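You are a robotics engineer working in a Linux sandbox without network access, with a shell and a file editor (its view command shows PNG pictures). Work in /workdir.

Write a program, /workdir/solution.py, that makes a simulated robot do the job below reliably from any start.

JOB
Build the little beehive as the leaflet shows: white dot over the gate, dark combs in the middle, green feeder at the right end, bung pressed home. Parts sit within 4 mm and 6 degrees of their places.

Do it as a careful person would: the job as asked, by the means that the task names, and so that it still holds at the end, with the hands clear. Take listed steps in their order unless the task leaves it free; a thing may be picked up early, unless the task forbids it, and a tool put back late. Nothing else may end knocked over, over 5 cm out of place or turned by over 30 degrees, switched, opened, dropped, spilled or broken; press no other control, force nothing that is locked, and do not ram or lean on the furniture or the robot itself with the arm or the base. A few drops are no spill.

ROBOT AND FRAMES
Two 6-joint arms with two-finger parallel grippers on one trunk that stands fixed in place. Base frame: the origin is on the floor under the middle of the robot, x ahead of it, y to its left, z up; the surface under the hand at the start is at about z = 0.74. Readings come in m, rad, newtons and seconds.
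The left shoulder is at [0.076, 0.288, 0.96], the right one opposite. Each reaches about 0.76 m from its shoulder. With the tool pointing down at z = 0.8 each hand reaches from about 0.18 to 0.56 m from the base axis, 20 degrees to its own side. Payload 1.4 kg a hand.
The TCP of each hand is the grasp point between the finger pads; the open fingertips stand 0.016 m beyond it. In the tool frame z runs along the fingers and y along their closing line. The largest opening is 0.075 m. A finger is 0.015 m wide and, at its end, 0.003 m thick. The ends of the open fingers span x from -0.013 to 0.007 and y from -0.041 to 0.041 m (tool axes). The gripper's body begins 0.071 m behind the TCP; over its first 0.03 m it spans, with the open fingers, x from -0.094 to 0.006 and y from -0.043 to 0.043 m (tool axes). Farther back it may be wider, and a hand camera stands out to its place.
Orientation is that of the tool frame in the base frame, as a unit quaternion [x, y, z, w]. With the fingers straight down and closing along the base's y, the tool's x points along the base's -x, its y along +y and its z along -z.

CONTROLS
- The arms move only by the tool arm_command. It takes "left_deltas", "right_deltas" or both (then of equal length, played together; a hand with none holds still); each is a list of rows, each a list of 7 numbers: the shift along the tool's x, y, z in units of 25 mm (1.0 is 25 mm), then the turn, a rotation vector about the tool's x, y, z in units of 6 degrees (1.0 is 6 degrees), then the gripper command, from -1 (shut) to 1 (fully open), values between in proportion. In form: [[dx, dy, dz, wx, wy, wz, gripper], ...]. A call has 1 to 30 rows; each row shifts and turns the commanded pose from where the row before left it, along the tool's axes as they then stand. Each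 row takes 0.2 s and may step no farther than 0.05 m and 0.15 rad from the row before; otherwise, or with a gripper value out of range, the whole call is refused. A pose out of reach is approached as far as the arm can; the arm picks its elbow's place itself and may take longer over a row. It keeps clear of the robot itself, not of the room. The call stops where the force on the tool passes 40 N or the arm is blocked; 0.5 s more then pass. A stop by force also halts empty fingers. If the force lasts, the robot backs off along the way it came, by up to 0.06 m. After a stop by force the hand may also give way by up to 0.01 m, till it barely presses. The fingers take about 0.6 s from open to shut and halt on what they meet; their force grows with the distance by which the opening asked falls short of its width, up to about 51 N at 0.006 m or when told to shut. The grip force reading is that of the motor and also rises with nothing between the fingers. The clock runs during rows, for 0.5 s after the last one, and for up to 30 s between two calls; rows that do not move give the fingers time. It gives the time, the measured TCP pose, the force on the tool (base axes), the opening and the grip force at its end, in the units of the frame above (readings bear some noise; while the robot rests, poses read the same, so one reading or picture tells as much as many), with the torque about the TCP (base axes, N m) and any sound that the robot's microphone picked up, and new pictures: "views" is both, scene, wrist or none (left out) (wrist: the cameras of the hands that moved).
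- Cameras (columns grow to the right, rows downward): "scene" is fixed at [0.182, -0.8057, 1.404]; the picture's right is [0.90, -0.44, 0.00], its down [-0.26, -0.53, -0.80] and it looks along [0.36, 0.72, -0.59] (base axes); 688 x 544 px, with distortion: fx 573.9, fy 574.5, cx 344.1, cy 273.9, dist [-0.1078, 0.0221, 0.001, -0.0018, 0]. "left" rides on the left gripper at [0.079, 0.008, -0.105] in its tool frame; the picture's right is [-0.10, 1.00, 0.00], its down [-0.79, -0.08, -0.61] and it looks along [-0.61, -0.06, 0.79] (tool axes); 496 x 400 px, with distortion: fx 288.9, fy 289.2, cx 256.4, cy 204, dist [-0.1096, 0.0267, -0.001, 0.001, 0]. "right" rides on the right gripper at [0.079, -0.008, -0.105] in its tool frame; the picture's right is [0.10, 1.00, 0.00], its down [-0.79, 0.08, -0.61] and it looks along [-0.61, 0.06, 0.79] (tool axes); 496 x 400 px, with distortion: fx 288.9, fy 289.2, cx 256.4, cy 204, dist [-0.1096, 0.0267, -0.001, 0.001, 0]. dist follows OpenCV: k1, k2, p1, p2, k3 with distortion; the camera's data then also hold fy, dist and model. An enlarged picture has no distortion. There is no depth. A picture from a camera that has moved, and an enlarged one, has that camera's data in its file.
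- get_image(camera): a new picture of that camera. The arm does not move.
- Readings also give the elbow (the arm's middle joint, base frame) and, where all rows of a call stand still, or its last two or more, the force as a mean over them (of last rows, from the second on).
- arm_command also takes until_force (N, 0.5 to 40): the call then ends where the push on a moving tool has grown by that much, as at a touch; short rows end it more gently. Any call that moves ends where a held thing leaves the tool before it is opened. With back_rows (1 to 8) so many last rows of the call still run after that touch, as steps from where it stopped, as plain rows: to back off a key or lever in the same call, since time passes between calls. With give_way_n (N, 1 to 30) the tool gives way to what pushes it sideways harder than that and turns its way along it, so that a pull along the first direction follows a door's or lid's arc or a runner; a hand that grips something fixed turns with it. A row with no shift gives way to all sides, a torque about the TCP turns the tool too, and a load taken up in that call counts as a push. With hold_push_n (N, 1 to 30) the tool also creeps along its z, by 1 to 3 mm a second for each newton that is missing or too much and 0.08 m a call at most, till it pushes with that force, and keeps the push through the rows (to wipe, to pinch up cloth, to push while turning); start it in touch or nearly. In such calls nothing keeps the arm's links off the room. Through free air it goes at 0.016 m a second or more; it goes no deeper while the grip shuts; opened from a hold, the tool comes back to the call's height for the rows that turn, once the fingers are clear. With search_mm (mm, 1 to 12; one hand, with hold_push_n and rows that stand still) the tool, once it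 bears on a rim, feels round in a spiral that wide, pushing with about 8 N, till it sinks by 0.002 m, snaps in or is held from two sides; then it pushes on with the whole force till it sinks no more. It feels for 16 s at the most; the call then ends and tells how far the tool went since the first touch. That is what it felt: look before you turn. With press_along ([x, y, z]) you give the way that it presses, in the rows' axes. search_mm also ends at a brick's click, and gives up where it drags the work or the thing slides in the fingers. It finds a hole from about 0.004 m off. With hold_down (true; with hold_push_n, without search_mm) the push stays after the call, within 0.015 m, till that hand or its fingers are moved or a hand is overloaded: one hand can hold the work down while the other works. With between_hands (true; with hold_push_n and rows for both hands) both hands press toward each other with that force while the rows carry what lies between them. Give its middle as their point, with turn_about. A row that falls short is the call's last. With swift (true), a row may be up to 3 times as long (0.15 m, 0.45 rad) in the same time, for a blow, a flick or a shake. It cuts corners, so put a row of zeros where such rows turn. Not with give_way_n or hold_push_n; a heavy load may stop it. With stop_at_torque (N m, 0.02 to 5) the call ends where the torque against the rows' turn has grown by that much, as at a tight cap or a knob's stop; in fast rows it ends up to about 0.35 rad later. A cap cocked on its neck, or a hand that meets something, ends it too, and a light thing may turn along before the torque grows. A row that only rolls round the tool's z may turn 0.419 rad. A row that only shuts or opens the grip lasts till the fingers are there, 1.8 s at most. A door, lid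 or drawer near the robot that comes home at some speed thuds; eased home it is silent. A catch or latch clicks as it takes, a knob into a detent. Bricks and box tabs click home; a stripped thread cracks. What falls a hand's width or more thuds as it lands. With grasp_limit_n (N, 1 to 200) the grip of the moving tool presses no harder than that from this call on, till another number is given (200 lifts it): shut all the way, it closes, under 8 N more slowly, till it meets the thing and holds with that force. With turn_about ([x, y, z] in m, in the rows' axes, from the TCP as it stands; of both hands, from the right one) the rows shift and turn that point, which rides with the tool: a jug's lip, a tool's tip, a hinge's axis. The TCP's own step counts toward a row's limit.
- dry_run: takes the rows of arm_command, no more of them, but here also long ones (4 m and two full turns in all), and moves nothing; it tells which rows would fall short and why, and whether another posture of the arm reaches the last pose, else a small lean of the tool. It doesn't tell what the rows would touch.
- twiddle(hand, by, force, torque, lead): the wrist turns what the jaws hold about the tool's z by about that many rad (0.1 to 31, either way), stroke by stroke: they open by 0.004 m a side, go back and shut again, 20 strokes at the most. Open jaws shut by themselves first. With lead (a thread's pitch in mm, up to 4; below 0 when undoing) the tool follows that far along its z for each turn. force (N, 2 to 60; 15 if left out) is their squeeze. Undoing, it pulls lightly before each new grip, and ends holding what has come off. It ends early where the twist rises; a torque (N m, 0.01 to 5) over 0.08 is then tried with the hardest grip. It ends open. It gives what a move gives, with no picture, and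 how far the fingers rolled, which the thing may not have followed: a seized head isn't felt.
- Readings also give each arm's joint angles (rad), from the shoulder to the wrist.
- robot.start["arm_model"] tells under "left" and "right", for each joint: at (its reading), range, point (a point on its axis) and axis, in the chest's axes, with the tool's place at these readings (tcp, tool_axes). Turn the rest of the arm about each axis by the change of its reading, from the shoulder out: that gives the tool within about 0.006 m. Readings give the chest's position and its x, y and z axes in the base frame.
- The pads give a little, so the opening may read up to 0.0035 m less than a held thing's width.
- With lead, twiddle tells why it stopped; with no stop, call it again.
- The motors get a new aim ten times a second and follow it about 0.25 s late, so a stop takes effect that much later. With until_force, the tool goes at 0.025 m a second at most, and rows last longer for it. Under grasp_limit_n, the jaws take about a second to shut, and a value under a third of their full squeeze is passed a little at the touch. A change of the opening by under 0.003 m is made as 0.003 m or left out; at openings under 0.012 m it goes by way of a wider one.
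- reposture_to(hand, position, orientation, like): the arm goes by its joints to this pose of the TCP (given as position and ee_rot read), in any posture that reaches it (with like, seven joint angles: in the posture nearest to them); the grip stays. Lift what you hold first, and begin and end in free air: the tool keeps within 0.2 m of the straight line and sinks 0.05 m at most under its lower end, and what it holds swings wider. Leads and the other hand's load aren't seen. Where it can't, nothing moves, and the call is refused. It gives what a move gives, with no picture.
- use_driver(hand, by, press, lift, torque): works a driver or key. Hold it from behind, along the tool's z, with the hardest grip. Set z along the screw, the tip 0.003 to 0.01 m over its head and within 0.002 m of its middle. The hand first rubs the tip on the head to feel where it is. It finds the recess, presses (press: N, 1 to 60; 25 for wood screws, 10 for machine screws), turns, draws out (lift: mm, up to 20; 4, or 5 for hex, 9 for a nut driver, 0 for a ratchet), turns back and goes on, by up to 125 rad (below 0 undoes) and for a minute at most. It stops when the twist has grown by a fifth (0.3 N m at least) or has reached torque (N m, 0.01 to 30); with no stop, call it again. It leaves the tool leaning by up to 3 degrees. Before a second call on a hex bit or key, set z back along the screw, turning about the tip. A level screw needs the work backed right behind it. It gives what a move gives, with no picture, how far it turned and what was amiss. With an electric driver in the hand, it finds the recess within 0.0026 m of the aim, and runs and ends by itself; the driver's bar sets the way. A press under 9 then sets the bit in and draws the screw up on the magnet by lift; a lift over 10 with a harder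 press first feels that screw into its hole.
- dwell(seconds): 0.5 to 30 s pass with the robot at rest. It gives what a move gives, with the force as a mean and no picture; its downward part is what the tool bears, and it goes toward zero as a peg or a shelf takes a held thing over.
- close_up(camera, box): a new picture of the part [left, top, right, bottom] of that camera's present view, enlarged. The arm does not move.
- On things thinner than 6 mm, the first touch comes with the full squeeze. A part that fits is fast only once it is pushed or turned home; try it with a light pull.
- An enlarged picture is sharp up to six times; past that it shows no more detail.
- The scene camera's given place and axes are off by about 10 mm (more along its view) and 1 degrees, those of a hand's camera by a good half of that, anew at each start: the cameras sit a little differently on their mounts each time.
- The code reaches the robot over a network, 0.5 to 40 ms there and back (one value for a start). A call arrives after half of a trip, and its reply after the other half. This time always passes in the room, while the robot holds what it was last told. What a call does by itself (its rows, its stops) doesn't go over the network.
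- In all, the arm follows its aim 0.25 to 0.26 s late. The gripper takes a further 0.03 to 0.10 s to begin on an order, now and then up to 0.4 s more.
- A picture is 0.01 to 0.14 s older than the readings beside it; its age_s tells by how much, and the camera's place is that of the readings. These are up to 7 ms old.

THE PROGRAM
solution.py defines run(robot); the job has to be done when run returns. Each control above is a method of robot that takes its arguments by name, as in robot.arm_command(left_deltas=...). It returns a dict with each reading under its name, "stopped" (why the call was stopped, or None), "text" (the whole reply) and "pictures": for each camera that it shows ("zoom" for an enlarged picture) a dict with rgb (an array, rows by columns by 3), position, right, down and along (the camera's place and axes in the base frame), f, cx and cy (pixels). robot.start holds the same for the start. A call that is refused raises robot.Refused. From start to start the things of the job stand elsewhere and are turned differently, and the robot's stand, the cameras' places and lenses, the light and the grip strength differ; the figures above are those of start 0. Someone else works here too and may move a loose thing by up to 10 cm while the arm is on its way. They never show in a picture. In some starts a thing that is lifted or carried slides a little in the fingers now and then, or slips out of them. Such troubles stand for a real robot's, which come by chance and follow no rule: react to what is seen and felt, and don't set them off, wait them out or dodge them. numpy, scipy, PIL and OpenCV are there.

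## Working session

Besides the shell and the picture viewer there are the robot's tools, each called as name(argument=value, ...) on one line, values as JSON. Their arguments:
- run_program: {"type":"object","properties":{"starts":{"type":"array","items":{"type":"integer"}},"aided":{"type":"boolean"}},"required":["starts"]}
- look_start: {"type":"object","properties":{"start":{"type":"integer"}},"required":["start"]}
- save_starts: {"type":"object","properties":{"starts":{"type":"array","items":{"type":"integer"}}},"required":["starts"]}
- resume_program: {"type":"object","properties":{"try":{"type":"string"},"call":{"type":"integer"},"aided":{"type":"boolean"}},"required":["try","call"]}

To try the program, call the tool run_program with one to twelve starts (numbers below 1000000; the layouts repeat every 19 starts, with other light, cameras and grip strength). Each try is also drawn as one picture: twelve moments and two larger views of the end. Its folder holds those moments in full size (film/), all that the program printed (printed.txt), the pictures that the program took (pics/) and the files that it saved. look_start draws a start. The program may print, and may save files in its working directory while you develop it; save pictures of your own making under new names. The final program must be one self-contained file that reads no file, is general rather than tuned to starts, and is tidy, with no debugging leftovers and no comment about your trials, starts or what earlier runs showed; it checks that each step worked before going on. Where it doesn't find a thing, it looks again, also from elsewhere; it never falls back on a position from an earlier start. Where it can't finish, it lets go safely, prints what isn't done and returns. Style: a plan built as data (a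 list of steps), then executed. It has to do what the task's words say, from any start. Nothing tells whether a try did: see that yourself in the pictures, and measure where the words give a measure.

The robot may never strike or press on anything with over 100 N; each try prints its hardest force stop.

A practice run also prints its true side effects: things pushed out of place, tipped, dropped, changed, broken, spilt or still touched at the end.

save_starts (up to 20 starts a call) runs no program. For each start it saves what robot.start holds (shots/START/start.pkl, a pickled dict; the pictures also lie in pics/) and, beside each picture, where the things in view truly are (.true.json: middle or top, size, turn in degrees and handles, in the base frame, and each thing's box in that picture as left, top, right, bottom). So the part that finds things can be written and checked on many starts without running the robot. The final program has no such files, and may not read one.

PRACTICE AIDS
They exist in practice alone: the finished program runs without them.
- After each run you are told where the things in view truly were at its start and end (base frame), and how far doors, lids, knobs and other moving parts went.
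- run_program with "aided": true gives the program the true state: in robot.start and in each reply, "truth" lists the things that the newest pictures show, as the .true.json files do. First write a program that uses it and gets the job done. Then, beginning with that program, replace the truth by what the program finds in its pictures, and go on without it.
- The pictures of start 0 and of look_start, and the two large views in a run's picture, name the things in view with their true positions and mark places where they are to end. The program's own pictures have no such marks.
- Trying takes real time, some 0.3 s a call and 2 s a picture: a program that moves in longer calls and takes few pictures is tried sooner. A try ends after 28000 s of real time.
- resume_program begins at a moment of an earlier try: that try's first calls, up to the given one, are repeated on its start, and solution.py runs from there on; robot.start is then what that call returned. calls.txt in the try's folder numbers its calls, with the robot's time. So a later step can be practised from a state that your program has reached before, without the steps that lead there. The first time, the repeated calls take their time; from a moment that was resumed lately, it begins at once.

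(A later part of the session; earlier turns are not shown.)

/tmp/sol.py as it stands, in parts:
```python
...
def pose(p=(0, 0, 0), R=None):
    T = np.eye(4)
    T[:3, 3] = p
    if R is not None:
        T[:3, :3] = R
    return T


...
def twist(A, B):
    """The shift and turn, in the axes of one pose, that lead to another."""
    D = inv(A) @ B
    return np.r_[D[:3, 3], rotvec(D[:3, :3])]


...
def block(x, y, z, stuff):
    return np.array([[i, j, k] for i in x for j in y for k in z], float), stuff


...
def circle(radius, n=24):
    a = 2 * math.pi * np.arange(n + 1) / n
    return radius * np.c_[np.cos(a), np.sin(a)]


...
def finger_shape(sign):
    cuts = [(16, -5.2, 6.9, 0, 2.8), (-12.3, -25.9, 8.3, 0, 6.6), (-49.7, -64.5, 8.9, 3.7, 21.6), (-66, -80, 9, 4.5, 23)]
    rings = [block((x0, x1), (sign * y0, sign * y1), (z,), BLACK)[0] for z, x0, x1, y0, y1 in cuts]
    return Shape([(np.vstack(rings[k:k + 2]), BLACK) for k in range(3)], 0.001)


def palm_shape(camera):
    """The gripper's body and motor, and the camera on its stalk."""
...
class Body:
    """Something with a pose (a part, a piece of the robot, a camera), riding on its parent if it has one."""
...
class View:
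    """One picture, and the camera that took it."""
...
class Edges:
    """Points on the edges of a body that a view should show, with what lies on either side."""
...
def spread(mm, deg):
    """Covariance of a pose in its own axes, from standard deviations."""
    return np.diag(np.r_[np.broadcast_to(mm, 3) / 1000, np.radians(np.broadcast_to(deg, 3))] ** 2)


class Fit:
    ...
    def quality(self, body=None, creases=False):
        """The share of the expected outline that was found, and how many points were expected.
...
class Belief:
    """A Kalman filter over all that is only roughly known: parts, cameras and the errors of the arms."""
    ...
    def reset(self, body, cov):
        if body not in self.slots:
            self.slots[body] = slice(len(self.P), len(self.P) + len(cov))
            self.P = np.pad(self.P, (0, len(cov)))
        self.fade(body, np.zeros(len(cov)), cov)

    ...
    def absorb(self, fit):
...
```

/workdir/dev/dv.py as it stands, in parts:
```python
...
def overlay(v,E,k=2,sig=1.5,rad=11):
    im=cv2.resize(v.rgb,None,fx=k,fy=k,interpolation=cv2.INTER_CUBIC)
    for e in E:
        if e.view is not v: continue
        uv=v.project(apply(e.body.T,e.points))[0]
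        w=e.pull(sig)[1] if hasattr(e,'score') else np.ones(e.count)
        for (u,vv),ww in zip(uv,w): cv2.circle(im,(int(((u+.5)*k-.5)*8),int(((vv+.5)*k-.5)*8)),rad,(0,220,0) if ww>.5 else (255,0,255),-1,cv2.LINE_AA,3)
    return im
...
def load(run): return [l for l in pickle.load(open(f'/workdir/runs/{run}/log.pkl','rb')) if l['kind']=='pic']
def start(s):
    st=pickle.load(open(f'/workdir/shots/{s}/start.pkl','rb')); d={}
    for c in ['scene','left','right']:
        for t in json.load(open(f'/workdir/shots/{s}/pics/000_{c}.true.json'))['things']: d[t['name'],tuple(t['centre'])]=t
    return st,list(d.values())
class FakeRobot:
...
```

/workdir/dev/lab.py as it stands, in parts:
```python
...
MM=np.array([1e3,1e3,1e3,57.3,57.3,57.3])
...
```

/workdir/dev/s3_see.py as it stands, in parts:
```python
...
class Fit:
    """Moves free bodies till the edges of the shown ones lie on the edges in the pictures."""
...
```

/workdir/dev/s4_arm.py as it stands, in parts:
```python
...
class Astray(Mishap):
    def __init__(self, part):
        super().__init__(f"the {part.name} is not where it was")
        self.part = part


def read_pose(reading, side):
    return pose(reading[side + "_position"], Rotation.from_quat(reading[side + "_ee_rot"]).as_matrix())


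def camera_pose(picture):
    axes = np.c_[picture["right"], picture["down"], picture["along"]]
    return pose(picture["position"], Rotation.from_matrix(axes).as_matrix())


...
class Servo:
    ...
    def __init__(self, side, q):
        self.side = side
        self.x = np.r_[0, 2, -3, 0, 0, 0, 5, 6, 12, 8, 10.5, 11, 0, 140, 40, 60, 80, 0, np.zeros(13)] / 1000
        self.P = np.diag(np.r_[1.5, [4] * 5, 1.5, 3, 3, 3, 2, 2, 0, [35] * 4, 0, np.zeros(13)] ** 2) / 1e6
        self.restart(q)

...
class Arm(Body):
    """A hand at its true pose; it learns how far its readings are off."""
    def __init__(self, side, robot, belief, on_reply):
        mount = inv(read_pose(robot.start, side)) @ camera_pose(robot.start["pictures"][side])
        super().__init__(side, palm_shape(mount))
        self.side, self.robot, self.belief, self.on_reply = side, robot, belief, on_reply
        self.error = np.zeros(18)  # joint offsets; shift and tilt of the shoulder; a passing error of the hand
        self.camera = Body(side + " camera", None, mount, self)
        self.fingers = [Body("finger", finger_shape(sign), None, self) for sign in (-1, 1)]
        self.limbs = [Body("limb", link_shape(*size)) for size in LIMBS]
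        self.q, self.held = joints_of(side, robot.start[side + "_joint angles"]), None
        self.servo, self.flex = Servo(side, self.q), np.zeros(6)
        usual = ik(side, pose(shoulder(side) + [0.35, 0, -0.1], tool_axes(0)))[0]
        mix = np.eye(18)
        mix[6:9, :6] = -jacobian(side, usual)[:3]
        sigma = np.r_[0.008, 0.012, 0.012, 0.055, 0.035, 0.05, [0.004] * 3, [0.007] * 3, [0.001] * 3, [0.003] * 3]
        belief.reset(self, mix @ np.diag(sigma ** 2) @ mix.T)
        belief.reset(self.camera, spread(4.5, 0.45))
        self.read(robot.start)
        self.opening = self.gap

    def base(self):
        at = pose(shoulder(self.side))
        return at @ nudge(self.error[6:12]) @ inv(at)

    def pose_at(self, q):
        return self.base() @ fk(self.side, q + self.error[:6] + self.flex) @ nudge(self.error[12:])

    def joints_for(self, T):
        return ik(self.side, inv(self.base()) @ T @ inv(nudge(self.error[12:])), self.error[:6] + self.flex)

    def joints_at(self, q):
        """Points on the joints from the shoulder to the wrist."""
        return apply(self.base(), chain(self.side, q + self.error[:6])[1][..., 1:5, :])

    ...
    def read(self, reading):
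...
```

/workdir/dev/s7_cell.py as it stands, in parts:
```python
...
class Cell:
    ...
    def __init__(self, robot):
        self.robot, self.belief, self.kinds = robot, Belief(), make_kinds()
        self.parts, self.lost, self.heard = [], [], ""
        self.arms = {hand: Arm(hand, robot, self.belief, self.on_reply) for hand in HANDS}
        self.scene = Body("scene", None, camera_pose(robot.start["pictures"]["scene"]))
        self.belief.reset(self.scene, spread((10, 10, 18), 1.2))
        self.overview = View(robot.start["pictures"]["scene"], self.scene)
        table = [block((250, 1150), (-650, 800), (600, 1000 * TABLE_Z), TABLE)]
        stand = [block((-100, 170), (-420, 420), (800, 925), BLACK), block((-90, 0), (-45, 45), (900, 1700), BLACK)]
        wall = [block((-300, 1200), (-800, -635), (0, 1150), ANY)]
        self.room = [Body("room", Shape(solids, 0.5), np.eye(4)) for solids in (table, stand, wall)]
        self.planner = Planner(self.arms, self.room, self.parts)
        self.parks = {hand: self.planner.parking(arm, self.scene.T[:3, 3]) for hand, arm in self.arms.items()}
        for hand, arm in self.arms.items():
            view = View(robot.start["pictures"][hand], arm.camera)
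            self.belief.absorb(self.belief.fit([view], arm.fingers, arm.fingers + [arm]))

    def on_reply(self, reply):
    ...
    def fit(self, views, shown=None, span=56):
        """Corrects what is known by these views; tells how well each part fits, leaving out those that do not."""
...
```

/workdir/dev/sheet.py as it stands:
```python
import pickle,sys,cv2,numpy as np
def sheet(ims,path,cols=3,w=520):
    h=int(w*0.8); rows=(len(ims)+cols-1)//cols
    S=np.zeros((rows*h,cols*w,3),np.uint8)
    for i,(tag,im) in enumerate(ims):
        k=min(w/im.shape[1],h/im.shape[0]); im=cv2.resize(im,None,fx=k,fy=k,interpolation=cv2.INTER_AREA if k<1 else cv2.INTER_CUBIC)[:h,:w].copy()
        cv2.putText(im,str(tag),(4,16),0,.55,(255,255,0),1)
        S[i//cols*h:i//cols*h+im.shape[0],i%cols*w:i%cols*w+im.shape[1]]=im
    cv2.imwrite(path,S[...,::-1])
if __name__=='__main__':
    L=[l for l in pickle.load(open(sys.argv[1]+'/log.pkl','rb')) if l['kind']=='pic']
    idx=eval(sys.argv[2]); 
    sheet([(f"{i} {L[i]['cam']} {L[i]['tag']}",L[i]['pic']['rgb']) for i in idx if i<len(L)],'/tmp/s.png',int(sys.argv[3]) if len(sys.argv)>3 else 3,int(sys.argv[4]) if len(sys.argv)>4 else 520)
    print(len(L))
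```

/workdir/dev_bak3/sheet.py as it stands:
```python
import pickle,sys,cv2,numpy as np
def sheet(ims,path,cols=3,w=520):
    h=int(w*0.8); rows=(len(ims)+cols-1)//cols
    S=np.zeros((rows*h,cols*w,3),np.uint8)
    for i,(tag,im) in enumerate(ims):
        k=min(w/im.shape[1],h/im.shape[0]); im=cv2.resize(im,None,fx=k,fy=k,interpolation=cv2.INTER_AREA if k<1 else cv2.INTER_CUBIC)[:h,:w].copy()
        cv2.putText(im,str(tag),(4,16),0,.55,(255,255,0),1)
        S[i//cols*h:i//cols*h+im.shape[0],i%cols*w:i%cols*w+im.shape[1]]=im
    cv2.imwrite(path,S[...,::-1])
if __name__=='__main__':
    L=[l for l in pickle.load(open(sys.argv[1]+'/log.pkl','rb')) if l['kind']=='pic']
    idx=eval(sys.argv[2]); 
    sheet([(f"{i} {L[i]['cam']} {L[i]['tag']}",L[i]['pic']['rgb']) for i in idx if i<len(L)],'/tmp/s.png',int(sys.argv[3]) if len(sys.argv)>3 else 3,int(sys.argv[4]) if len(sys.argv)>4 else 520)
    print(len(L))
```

View /tmp/s.png

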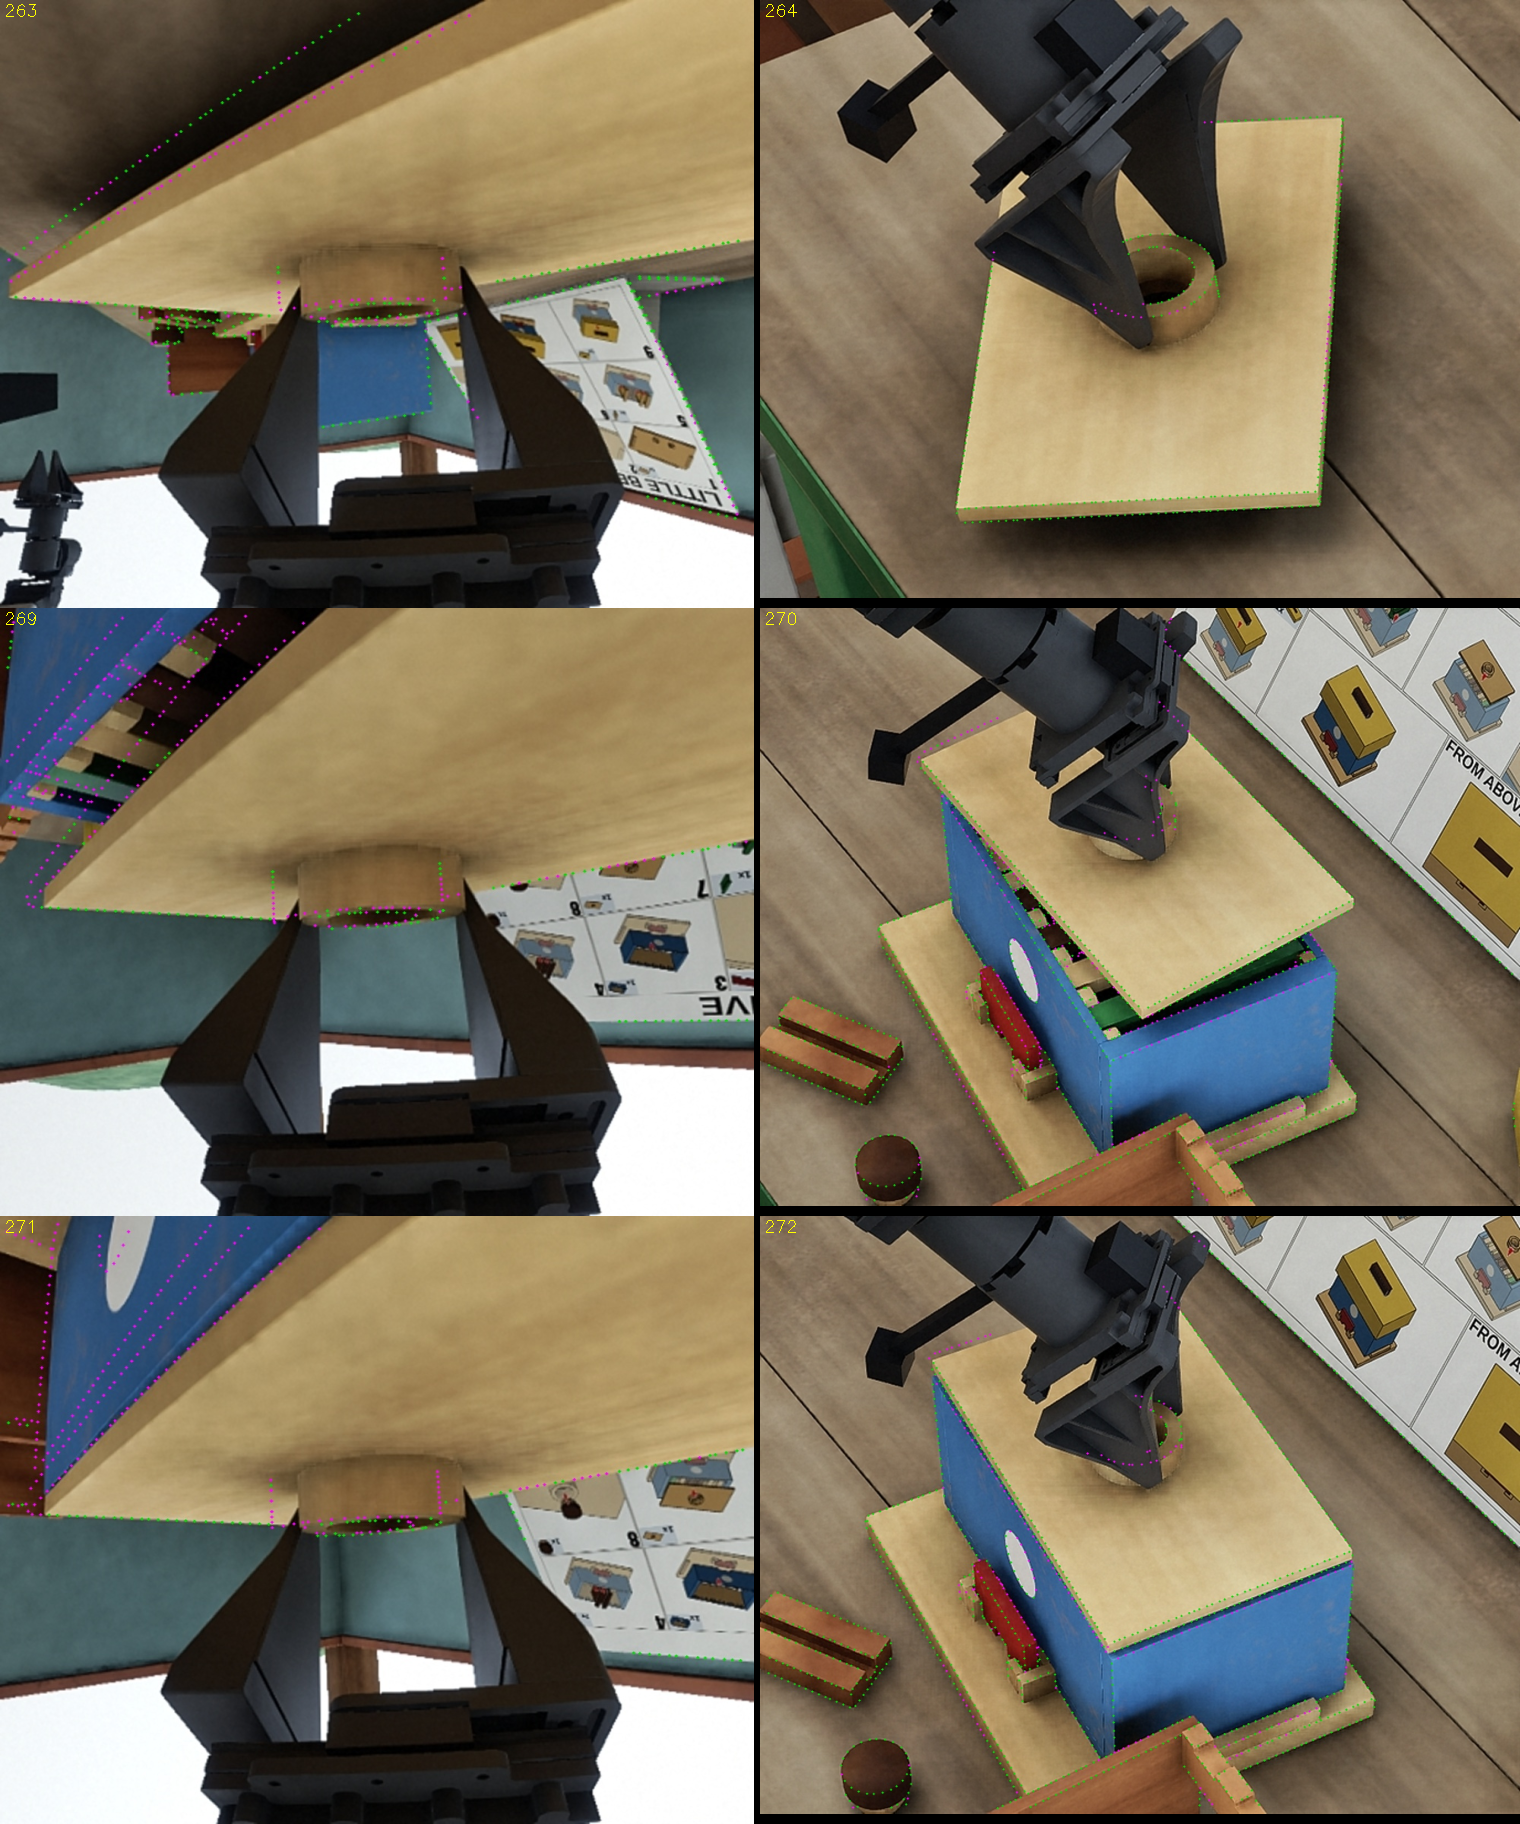

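```bash
cd /workdir/dev; cat dv.py | head -40; cat > t41.py <<'EOF'
from lab import *
import sys,glob
from sheet import sheet
run=glob.glob(f'/workdir/runs/{sys.argv[1]}*')[0]; snaps={s[0]:s for s in pickle.load(open(run+'/snaps.pkl','rb'))}
out=[]
FS=[finger_shape(-1),finger_shape(1)]
for n in eval(sys.argv[2]):
    _,T,name,f,c,dist,bs=snaps[n]; im=cv2.imread(f'{run}/r{n:03d}.jpg')[...,::-1]
    v=View({'rgb':im,'f':f[0],'fy':f[1],'cx':c[0],'cy':c[1],'dist':dist},Body(name,None,T))
    fing=[Body('f',FS[k%2],B) for k,B in enumerate([B for a,B in bs if a=='finger'])]
    E=[Edges(v,b,fing,2.0,1500) for b in fing]
    z=2; o=cv2.resize(im,None,fx=z,fy=z,interpolation=cv2.INTER_CUBIC); o=np.clip(255*(o/255)**.7,0,255).astype(np.uint8)
    for e in E:
        for u in e.uv: cv2.circle(o,tuple(np.rint((u+.5)*z-.5).astype(int)),1,(0,255,0),-1)
    out.append((n,o))
sheet(out,'/tmp/s.png',int(sys.argv[3]),int(sys.argv[4]))
EOF
python3 t41.py 020_start51 "[261,262,263,264]" 2 780
```

```text
# offline helpers
from s4_arm import *
import pickle, json, sys, time
from sheet import sheet
np.set_printoptions(precision=2,suppress=True,linewidth=170)
SH={'hive floor':floor_shape(),'hive box':box_shape(),'crown board':crown_shape(),'hive roof':roof_shape(),'cork bung':bung_shape(),'entrance gate':gate_shape(),'gate block':holder_shape(),'frame rack':rack_shape(),
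 'foundation frame':frame_shape(PINE,1),'comb frame':frame_shape(DARK,9),'frame feeder':feeder_shape()}
def truebodies(truth):
    return [Body(t['name'],SH[t['name']],flat(*t['centre'][:2],t['foot_top_z'][0],math.radians(t['yaw']))) for t in truth if t['name'] in SH]
def overlay(v,E,k=2,sig=1.5,rad=11):
    im=cv2.resize(v.rgb,None,fx=k,fy=k,interpolation=cv2.INTER_CUBIC)
    for e in E:
        if e.view is not v: continue
        uv=v.project(apply(e.body.T,e.points))[0]
        w=e.pull(sig)[1] if hasattr(e,'score') else np.ones(e.count)
        for (u,vv),ww in zip(uv,w): cv2.circle(im,(int(((u+.5)*k-.5)*8),int(((vv+.5)*k-.5)*8)),rad,(0,220,0) if ww>.5 else (255,0,255),-1,cv2.LINE_AA,3)
    return im
def wire(v,bodies,k=2,im=None,col=(255,0,255),allb=None):
    if im is None: im=cv2.resize(v.rgb,None,fx=k,fy=k,interpolation=cv2.INTER_CUBIC)
    for b in bodies:
        uv,z=v.project(apply(b.T,b.shape.verts))
        for i,j in b.shape.edges[:,:2]:
            if min(z[i],z[j])>.02: cv2.line(im,tuple((((uv[i]+.5)*k-.5)*8).astype(int)),tuple((((uv[j]+.5)*k-.5)*8).astype(int)),col,1,cv2.LINE_AA,3)
    return im
def load(run): return [l for l in pickle.load(open(f'/workdir/runs/{run}/log.pkl','rb')) if l['kind']=='pic']
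def start(s):
    st=pickle.load(open(f'/workdir/shots/{s}/start.pkl','rb')); d={}
    for c in ['scene','left','right']:
        for t in json.load(open(f'/workdir/shots/{s}/pics/000_{c}.true.json'))['things']: d[t['name'],tuple(t['centre'])]=t
    return st,list(d.values())
class FakeRobot:
    def __init__(s,st): s.start=st
def calibrated(s):
    st,T=start(s); B=Belief(); cam=Body('scene',None,camera_pose(st['pictures']['scene'])); B.reset(cam,spread((10,10,18),1.2))
    arms=[Arm(h,FakeRobot(st),B,None) for h in SIDE]; v=View(st['pictures']['scene'],cam); parts=truebodies(T)
    table=Body('table',Shape([block((250,1100),(-700,800),(700,740),TABLE)],.05),np.eye(4))
    rob=[b for a in arms for b in [a]+a.fingers+a.limbs]
    F=B.fit([v],parts,parts+[table]+rob); B.absorb(F)
    return st,v,parts,arms,F
```

View /tmp/s.png

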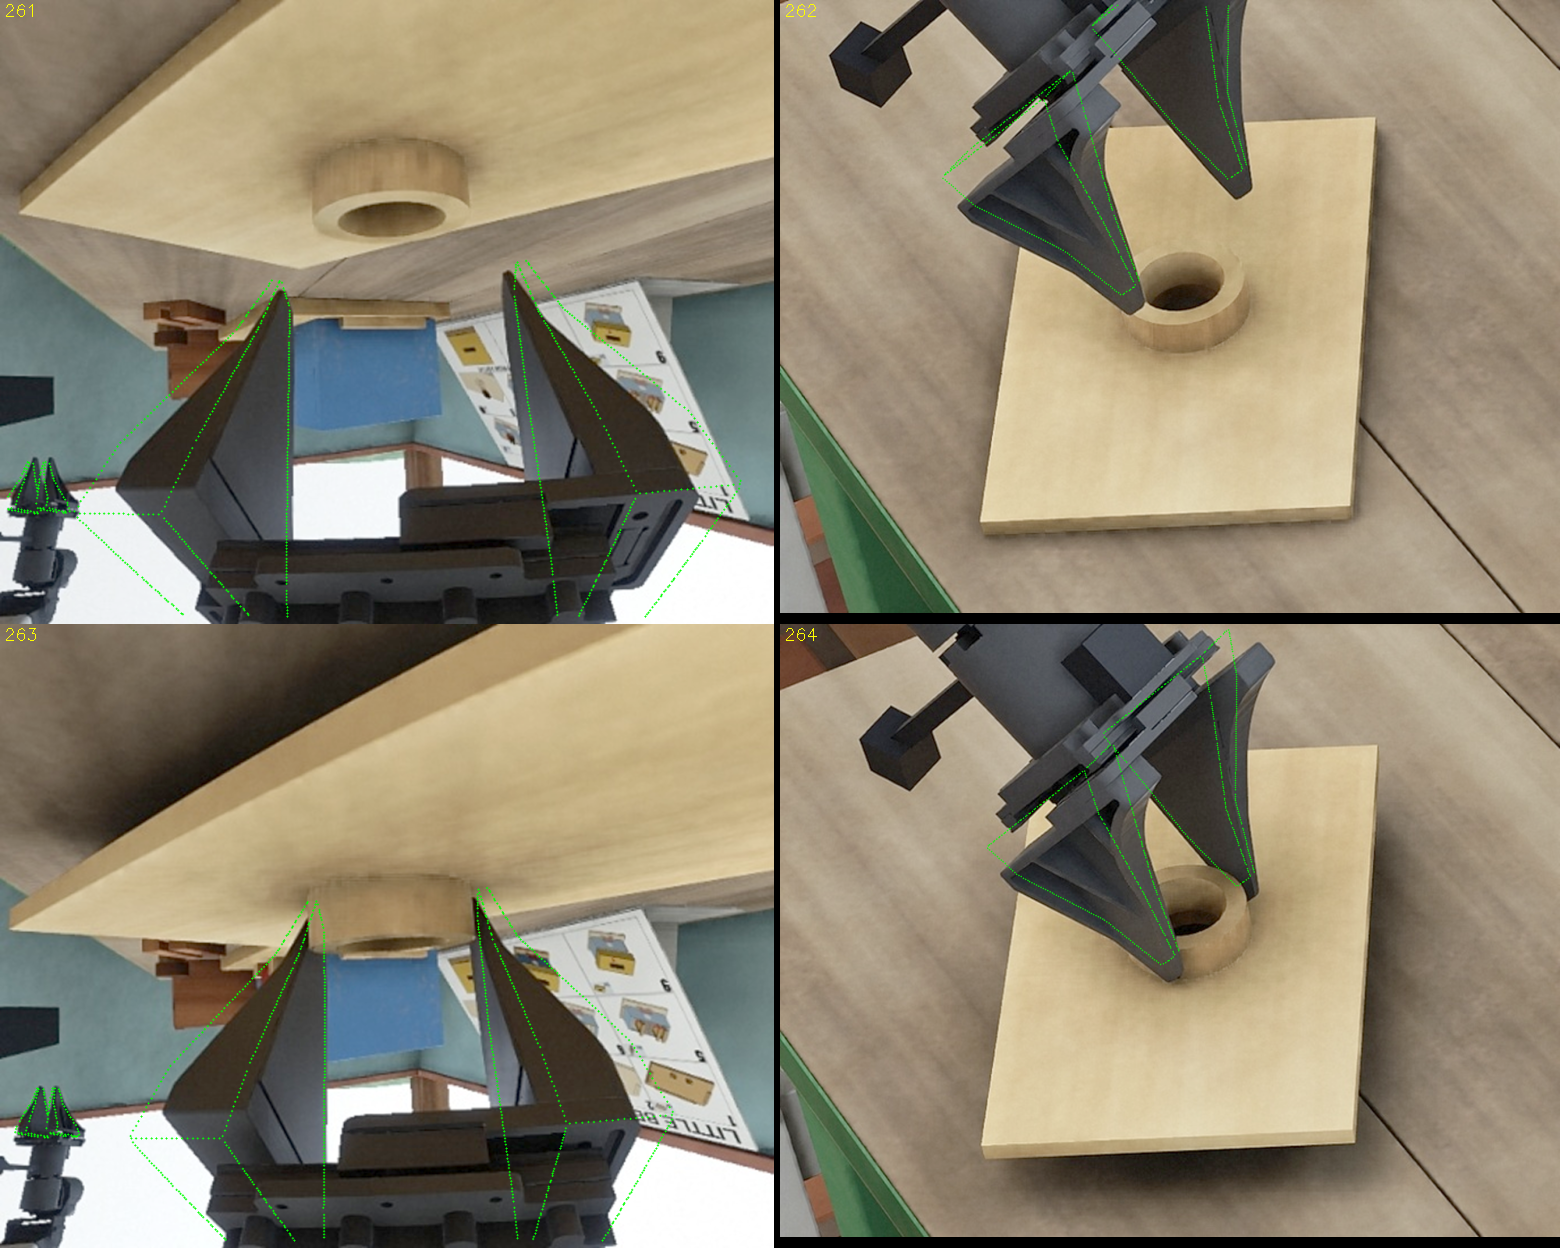

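```bash
cd /workdir/dev; cat > t42.py <<'EOF'
from lab import *
from dv import FakeRobot
import sys,glob,os
seen={}
for p in sorted(glob.glob('/workdir/runs/0[12]*/log.pkl')):
    s=p.split('start')[1].split('/')[0]
    try: st=pickle.load(open(p,'rb'))[0]
    except Exception: continue
    if isinstance(st,dict) and 'pictures' in st and len(st['pictures'])==3 and st.get('time_s')==0: seen[int(s)]=st
for p in glob.glob('/workdir/shots/*/start.pkl'): seen[int(p.split('/')[-2])]=pickle.load(open(p,'rb'))
pickle.dump(seen,open('/tmp/starts.pkl','wb'))
for s,st in sorted(seen.items()):
    o=f'{s:3d}'
    for h in SIDE:
        B=Belief(); a=Arm(h,FakeRobot(st),B,None); v=View(st['pictures'][h],a.camera); m=a.camera.local
        F=B.fit([v],a.fingers,a.fingers+[a]); q=F.quality(); B.absorb(F)
        o+=f" | {q[0]:.2f} {q[2]:.2f} {twist(m,a.camera.local)*MM}"
    print(o)
EOF
export OMP_NUM_THREADS=1; python3 t42.py | sed 's/  */ /g'
```

```text
 0 | 0.83 0.51 [ 0.7 3.3 3.1 -0.1 -0.1 0.2] | 0.82 0.65 [ 0.2 -6.7 6.3 0.3 -0.1 -0. ]
 1 | 0.83 0.46 [-3.4 -0.4 0.2 0.1 -0.2 -0.1] | 0.79 0.67 [ 0.9 1.4 1.3 -0.2 0.1 0.4]
 2 | 0.81 0.69 [-2.2 5.7 4.6 -0. -0.1 -0.3] | 0.84 0.72 [ 2.3 -4.1 1.9 0.1 0.3 0.3]
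 3 | 0.75 0.47 [-0.2 -3.5 -0.9 0.2 -0.1 0. ] | 0.75 0.56 [ 3.4 -1.6 -3.4 -0. 0.3 0.4]
 4 | 0.88 0.71 [-0.3 2.5 -4.4 -0.1 -0.2 0. ] | 0.84 0.71 [-5.7 1.4 6.2 0.2 -0. 0.2]
 5 | 0.83 0.50 [ 1.6 5.6 2.2 -0.3 0. -0. ] | 0.79 0.49 [ 4.6 -3.9 -4.8 0.1 -0. -0.3]
 6 | 0.85 0.63 [-4.2 -4.7 3.2 -0.2 -0.2 -0.5] | 0.81 0.47 [-2.2 4.1 7. -0.2 -0.2 -0.3]
 7 | 0.76 0.45 [-0.1 -2.8 -2.8 0.1 0.1 0.1] | 0.78 0.67 [ 1.1 -2.1 -0.4 0.1 0.1 0.4]
 8 | 0.84 0.41 [ 0.5 -6.4 -4.2 0.1 0.1 0.3] | 0.84 0.71 [ 1. 0.9 2.4 -0.1 0.3 0.4]
 9 | 0.70 0.59 [ 2.7 4.2 -2.1 -0.2 -0.1 -0.2] | 0.82 0.64 [ 0.4 -5. -1.5 0.1 0.2 0.3]
 10 | 0.85 0.50 [-4.2 -1.9 1.2 0.2 0.1 0.1] | 0.85 0.64 [ 1.7 -7.3 -2.4 0.2 0.2 -0.1]
 11 | 0.82 0.49 [-1. -8. -2.3 0. -0.2 0.1] | 0.70 0.56 [ 0.7 -4.1 4. -0.1 -0. 0.1]
 12 | 0.80 0.41 [-2. 1.2 6.4 0. -0.1 -0.2] | 0.82 0.68 [ 1.3 3.8 3.7 -0. 0.2 -0. ]
 13 | 0.73 0.61 [-0.2 -0.3 2.8 0.1 -0. -0.3] | 0.86 0.71 [ 3.3 -3.8 8. 0.1 0.1 0.2]
 14 | 0.83 0.40 [-0.8 -3.2 5.9 -0.2 -0.4 -0.5] | 0.77 0.63 [-0.8 -4.3 4.6 0.1 -0.1 0.1]
 15 | 0.85 0.62 [-0.2 8.8 -4.5 -0.2 -0.3 -0.3] | 0.88 0.75 [ 2. -2.2 2.6 0.3 0.1 0.3]
 16 | 0.75 0.50 [ 3.5 -11.4 -10.5 0.4 -0.3 -0.1] | 0.80 0.67 [-1.6 2.9 11.1 -0.1 0.1 0.7]
 17 | 0.84 0.45 [ 2.5 -5.5 -0. 0.1 -0.3 -0.2] | 0.84 0.65 [-4.2 -2.2 0.9 0.1 -0.1 -0.1]
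 18 | 0.86 0.46 [-1.4 -2.9 -2.2 -0.2 -0.1 0.3] | 0.85 0.61 [ 3.8 -1.7 3.8 -0.1 0.3 0.4]
 39 | 0.86 0.53 [ 2.2 4.9 -1.6 -0.4 -0.2 -0.1] | 0.65 0.55 [-3.3 -0.7 -8.5 -0.1 0.2 0.4]
 42 | 0.84 0.40 [ 0.1 -2.7 2.3 0. -0.1 0.1] | 0.78 0.40 [ 4.4 -3.9 15.2 0.2 -0. -0.1]
 44 | 0.85 0.47 [ 2.1 -2.7 -0.5 -0.2 -0.1 0. ] | 0.80 0.68 [ 4. -5.4 2.3 -0. 0.5 0.4]
 46 | 0.84 0.46 [-3.6 -1.8 -0.3 -0.1 0.2 0.6] | 0.81 0.52 [ 7.1 -0.3 -5.5 0. 0.1 -0. ]
 51 | 0.09 0.15 [-0.2 -0.1 -0.1 0. -0.1 -0.1] | 0.80 0.48 [-1.2 -2.2 -0.3 0.2 -0.3 -0.2]
 55 | 0.85 0.47 [-4.9 -1.2 -0.2 -0.2 -0.3 -0.3] | 0.83 0.78 [ 2.5 3.7 1.1 -0.1 0.1 0.5]
```

```bash
cd /workdir/dev; cat > t43.py <<'EOF'
from lab import *
from dv import FakeRobot
import sys
seen=pickle.load(open('/tmp/starts.pkl','rb'))
for s,h in ((51,'left'),(16,'left'),(42,'right'),(39,'right')):
    st=seen[s]; B=Belief(); a=Arm(h,FakeRobot(st),B,None); v=View(st['pictures'][h],a.camera); m=a.camera.local
    print(s,h)
    for d in [np.zeros(3)]+list(block((-6,6),(-6,6),(-8,8),ANY)[0]/1000):
        a.camera.local=m@pose(d); t=time.time()
        F=B.fit([v],a.fingers,a.fingers+[a]); q=F.quality()
        print(f"  {d*1e3} {q[0]:.2f} {q[2]:.2f} {twist(m,a.camera.local)*MM} {time.time()-t:.2f}")
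cv2.imwrite('/tmp/s.png',seen[51]['pictures']['left']['rgb'][...,::-1])
EOF
export OMP_NUM_THREADS=1; python3 t43.py | sed 's/  */ /g'
```

```text
51 left
 [0. 0. 0.] 0.09 0.15 [-0.2 -0.1 -0.1 0. -0.1 -0.1] 0.05
 [-6. -6. -8.] 1.00 1.00 [ 0.4 -3.7 -12.6 -0. 0.2 0. ] 0.04
 [-6. -6. 8.] 0.42 0.32 [ 0.3 -5.6 -5.5 0.2 0.1 -0.1] 0.05
 [-6. 6. -8.] 0.22 0.22 [ -4.8 4.8 -10.5 0.1 -0.1 -0.1] 0.03
 [-6. 6. 8.] 0.00 1.00 [-6. 6. 8. 0. 0. 0.] 0.05
 [ 6. -6. -8.] 1.00 1.00 [ 1.1 -3.5 -13. -0.1 -0.1 0.2] 0.05
 [ 6. -6. 8.] 0.87 0.66 [ 1.7 -4.3 -9.8 0.2 -0.4 0.1] 0.06
 [ 6. 6. -8.] 0.99 0.98 [ 1.2 -2.9 -13.2 0.1 -0.1 0.2] 0.03
 [6. 6. 8.] 1.00 1.00 [ 1.3 -3.2 -12.4 0.2 -0.1 0.2] 0.05
16 left
 [0. 0. 0.] 0.75 0.50 [ 3.5 -11.4 -10.5 0.4 -0.3 -0.1] 0.05
 [-6. -6. -8.] 0.78 0.47 [ 2.9 -10.9 -12.8 0.2 -0.1 -0.2] 0.05
 [-6. -6. 8.] 0.39 0.21 [ -3.4 -11.2 9.6 0.3 0. -0.3] 0.05
 [-6. 6. -8.] 0.73 0.38 [ 2.5 -10.1 -14.6 0.3 0. -0.1] 0.03
 [-6. 6. 8.] 0.28 0.14 [-5.7 -6.1 3.1 0.2 0. 0.1] 0.04
 [ 6. -6. -8.] 0.78 0.48 [ 3.3 -10.9 -12.7 0.2 -0.3 -0.1] 0.04
 [ 6. -6. 8.] 0.76 0.54 [ 3.6 -11.6 -10.6 0.3 -0.4 -0.1] 0.05
 [ 6. 6. -8.] 0.75 0.44 [ 3.1 -10.3 -14.1 0.2 -0.2 -0.1] 0.05
 [6. 6. 8.] 0.40 0.22 [ 6.9 -10.6 1.2 0.3 -0.3 -0.1] 0.05
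42 right
 [0. 0. 0.] 0.78 0.40 [ 4.4 -3.9 15.2 0.2 -0. -0.1] 0.05
 [-6. -6. -8.] 0.41 0.19 [-0.4 -3.2 -2.6 -0.1 0.1 -0.3] 0.04
 [-6. -6. 8.] 0.80 0.70 [ 4.1 -3.2 13.2 0.1 0.2 0.2] 0.05
 [-6. 6. -8.] 0.41 0.21 [ -2.2 -1.9 -10.4 0. -0. -0.5] 0.04
 [-6. 6. 8.] 0.83 0.72 [ 4.1 -2.8 13.2 0.3 0.2 0.2] 0.05
 [ 6. -6. -8.] 0.41 0.19 [-0.4 -2.9 -4.7 -0.1 -0.1 -0.3] 0.04
 [ 6. -6. 8.] 0.80 0.65 [ 4.9 -3.1 13.4 0.1 -0.1 0.3] 0.05
 [ 6. 6. -8.] 0.42 0.20 [ -1.7 -1.9 -10.3 0. -0.2 -0.4] 0.03
 [6. 6. 8.] 0.80 0.48 [ 4.9 -3. 13.9 0.3 -0.1 0.2] 0.04
39 right
 [0. 0. 0.] 0.65 0.55 [-3.3 -0.7 -8.5 -0.1 0.2 0.4] 0.04
 [-6. -6. -8.] 0.68 0.56 [-3.6 -0.9 -8.6 -0.1 0.3 0.3] 0.04
 [-6. -6. 8.] 0.66 0.55 [-3.6 -0.9 -8.3 -0.1 0.3 0.3] 0.04
 [-6. 6. -8.] 0.70 0.52 [ -3.3 0.2 -10.8 -0.1 0.1 0.3] 0.04
 [-6. 6. 8.] 0.67 0.55 [-3.7 -0.6 -8.4 -0. 0.3 0.3] 0.04
 [ 6. -6. -8.] 0.72 0.53 [ -2.8 -0.3 -10.8 -0.3 -0.1 0.3] 0.04
 [ 6. -6. 8.] 0.46 0.33 [-2.9 -1.7 -5.1 0.1 -0.1 0.1] 0.05
 [ 6. 6. -8.] 0.06 0.15 [ 5.6 5.9 -8.2 -0. -0. -0. ] 0.02
 [6. 6. 8.] 0.38 0.20 [ 1. 0.2 0.9 0.2 -0.3 0. ] 0.05
```

```bash
cd /workdir/dev; cat > t44.py <<'EOF'
from lab import *
from dv import FakeRobot
from sheet import sheet
seen=pickle.load(open('/tmp/starts.pkl','rb')); out=[]
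for s,h,d in ((51,'left',(0,0,0)),(51,'left',(6,6,8)),(16,'left',(0,0,0)),(39,'right',(0,0,0))):
    st=seen[s]; B=Belief(); a=Arm(h,FakeRobot(st),B,None); v=View(st['pictures'][h],a.camera); m=a.camera.local
    a.camera.local=m@pose(np.array(d)/1000)
    F=B.fit([v],a.fingers,a.fingers+[a]); q=F.quality(); print(q,a.gap,[e.count for e in F.edges])
    out.append((s,overlay(v,F.edges,rad=16)))
sheet(out,'/tmp/s.png',2,700)
EOF
export OMP_NUM_THREADS=1; python3 t44.py
```

```text
(np.float64(0.09479265260307604), 123, np.float64(0.14504788799569432)) 0.075 [105, 112]
(np.float64(1.0), 47, np.float64(1.0)) 0.075 [36, 34]
(np.float64(0.7514254860420008), 131, np.float64(0.499955190027659)) 0.075 [100, 105]
(np.float64(0.6548829586282977), 123, np.float64(0.54730630394408)) 0.0749 [102, 97]
```

View /tmp/s.png

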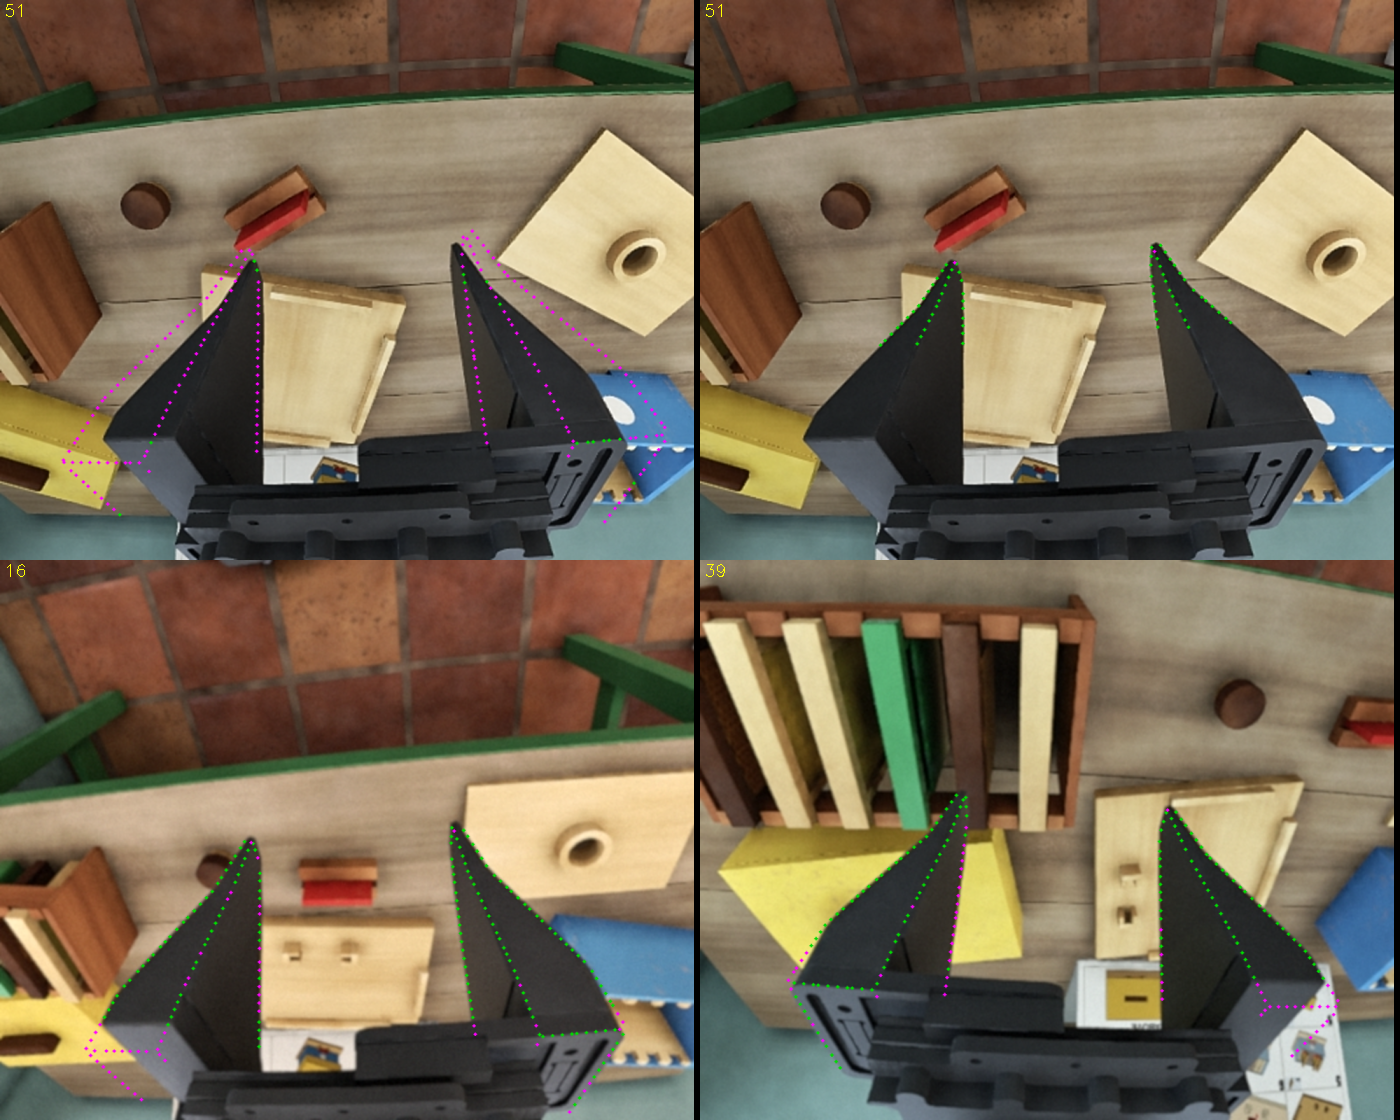

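```bash
cd /workdir/dev; python3 - <<'EOF'
import re
s=open('s4_arm.py').read()
s=s.replace('''        belief.reset(self.camera, spread(4.5, 0.45))
        self.read(robot.start)
        self.opening = self.gap
''','''        self.read(robot.start)
        self.opening = self.gap
        self.calibrate(View(robot.start["pictures"][side], self.camera))

    def calibrate(self, view):
        """Finds how the camera really sits on the hand from where it shows the fingers."""
        given, cov, tried = self.camera.local, spread((5, 5, 9), 0.45), []
        for shift in itertools.product((-0.006, 0, 0.006), (-0.007, 0, 0.007), (-0.012, 0, 0.012)):
            self.camera.local = given @ pose(shift)
            share, count, _ = Fit([view], self.fingers, self.fingers, [self.camera], cov).run(56).quality()
            tried.append((share * count / (count + 20), self.camera.local[:3, 3]))
        self.camera.local = pose(max(tried, key=lambda each: each[0])[1], given[:3, :3])
        self.belief.reset(self.camera, cov)
        self.belief.absorb(self.belief.fit([view], self.fingers, self.fingers, 12))
        self.shape = palm_shape(self.camera.local)
''')
s=s.replace("super().__init__(side, palm_shape(mount))","super().__init__(side)")
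open('s4_arm.py','w').write(s)
s=open('s7_cell.py').read()
s=s.replace('''        for hand, arm in self.arms.items():
            view = View(robot.start["pictures"][hand], arm.camera)
            self.belief.absorb(self.belief.fit([view], arm.fingers, arm.fingers + [arm]))
''','')
open('s7_cell.py','w').write(s)
EOF
cat > t42.py <<'EOF'
from lab import *
from dv import FakeRobot
seen=pickle.load(open('/tmp/starts.pkl','rb'))
for s,st in sorted(seen.items()):
    o=f'{s:3d}'
    for h in SIDE:
        B=Belief(); a=Arm(h,FakeRobot(st),B,None); v=View(st['pictures'][h],a.camera); m=inv(read_pose(st,h))@camera_pose(st['pictures'][h])
        d=twist(m,a.camera.local); sd=np.sqrt(np.diag(B.P)[B.slots[a.camera]])
        F=B.fit([v],a.fingers,a.fingers+[a],8); q=F.quality()
        o+=f" | {q[0]:.2f} {q[1]} {q[2]:.2f} {d*MM}"
    print(o)
print(sd*MM)
EOF
export OMP_NUM_THREADS=1; time python3 t42.py | sed 's/  */ /g'
```

```text
 0 | 0.83 141 0.48 [ 0.9 3.3 3.1 -0.1 -0.1 0.2] | 0.81 155 0.51 [ 0. -8.2 8.8 0.1 -0.2 -0.5]
 1 | 0.84 136 0.48 [-3.7 -0.2 -0.5 -0. -0.1 -0.1] | 0.78 136 0.69 [ 1.1 1.4 1.2 -0.2 0.1 0.5]
 2 | 0.82 136 0.71 [-2.7 5.8 4.4 -0.1 0.1 -0.3] | 0.85 139 0.68 [ 2.8 -4.3 1.6 -0.1 0. 0.3]
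 3 | 0.75 139 0.47 [-0.3 -3.6 -0.8 0.2 -0.1 0. ] | 0.75 134 0.55 [ 3.7 -1.5 -3.6 -0. 0.2 0.4]
 4 | 0.85 124 0.49 [-1. 3.9 -7.6 -0.2 0.1 -0. ] | 0.85 142 0.73 [-6.1 1.3 6.2 0.1 0.1 0.1]
 5 | 0.84 138 0.52 [ 1.7 5.8 2.4 -0.1 -0. -0. ] | 0.83 124 0.71 [ 5.9 -2.5 -7.9 0.1 -0.3 0.1]
 6 | 0.78 139 0.44 [-4.2 -6.1 5.5 -0.3 -0.1 -0.3] | 0.80 138 0.47 [-2.4 4.1 6.9 -0.2 -0.1 -0.3]
 7 | 0.78 135 0.46 [-0.1 -2.8 -3.3 0. 0.1 0.1] | 0.75 134 0.67 [ 1.6 -2.1 -0.8 -0. -0.1 0.5]
 8 | 0.83 140 0.42 [ 0.4 -6.6 -4.2 0. 0.1 0.3] | 0.84 153 0.67 [ 0.3 -0.7 6.3 0. 0.5 0.1]
 9 | 0.70 127 0.44 [ 2.2 5.6 -5.7 -0.3 0.2 -0.2] | 0.84 133 0.69 [ 1.3 -3.7 -5.7 -0.2 -0.1 0.5]
 10 | 0.84 139 0.50 [-4.2 -2. 1.2 0.1 0.1 0.1] | 0.80 136 0.48 [ 2.4 -7.4 -3.5 -0. -0.1 -0.2]
 11 | 0.84 141 0.52 [-0.8 -8.2 -2.4 -0.1 -0.2 0.1] | 0.71 153 0.59 [-0.2 -5.8 8.2 -0. 0.3 -0.1]
 12 | 0.84 142 0.51 [-1.9 0.2 8.4 0. -0.1 -0.2] | 0.85 131 0.74 [ 2.2 5.7 0. -0.1 -0.1 0.3]
 13 | 0.83 149 0.50 [-0. -1.6 5.8 0.2 0.1 -0.1] | 0.81 152 0.60 [ 3. -5.2 10.3 -0.1 0.1 -0.1]
 14 | 0.85 149 0.50 [-0.8 -3.7 6.5 -0.3 -0.4 -0.5] | 0.74 154 0.44 [-1.4 -5.8 7.5 -0. 0.1 -0.3]
 15 | 0.82 124 0.49 [-0.3 9.8 -6.4 -0.1 -0.2 -0.2] | 0.83 149 0.52 [ 2.2 -3.4 4.4 0.1 -0.1 0.1]
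 16 | 0.73 126 0.41 [ 2.8 -10.8 -13.9 0.1 -0.1 -0.1] | 0.81 149 0.55 [-1.7 1.6 13.2 -0.2 0. 0.3]
 17 | 0.87 147 0.61 [ 2.8 -6. 1.2 0.2 -0.4 -0.2] | 0.87 136 0.73 [-3.6 -0.6 -2.9 0. -0.3 0.3]
 18 | 0.84 140 0.43 [-1.3 -3.4 -1.1 -0.1 -0.2 0.3] | 0.76 146 0.45 [ 3.9 -3. 5.4 -0.3 0.2 0.2]
 39 | 0.87 127 0.55 [ 2.4 5.2 -1.9 -0.4 -0.3 -0.2] | 0.71 121 0.52 [ -3.2 0.1 -10.8 -0.1 0.1 0.3]
 42 | 0.85 142 0.51 [ 0.2 -2.6 1.9 -0. -0.2 0.1] | 0.83 144 0.68 [ 4.7 -4.2 15.7 0.2 -0.1 -0.1]
 44 | 0.85 138 0.51 [ 2.4 -2.8 -0.5 -0.2 -0.2 0.1] | 0.80 148 0.67 [ 4. -5.6 2.3 -0.1 0.5 0.4]
 46 | 0.84 140 0.47 [-3.6 -1.9 -0.2 -0.2 0.2 0.6] | 0.68 120 0.58 [ 6.9 -0.2 -10.7 -0.5 0.1 0.4]
 51 | 0.88 119 0.69 [ 0.3 -1.7 -16.2 0.1 0.2 -0.2] | 0.87 142 0.64 [-1.7 -2.7 1. 0.3 -0. -0.2]
 55 | 0.85 134 0.47 [-5. -1.1 -0.1 -0.2 -0.3 -0.3] | 0.82 138 0.77 [ 3. 3.7 1. -0.1 -0.1 0.6]
[0.7 0.6 0.3 0.3 0.3 0.2]
real	1m17.070s
user	1m16.548s
sys	0m0.228s
```

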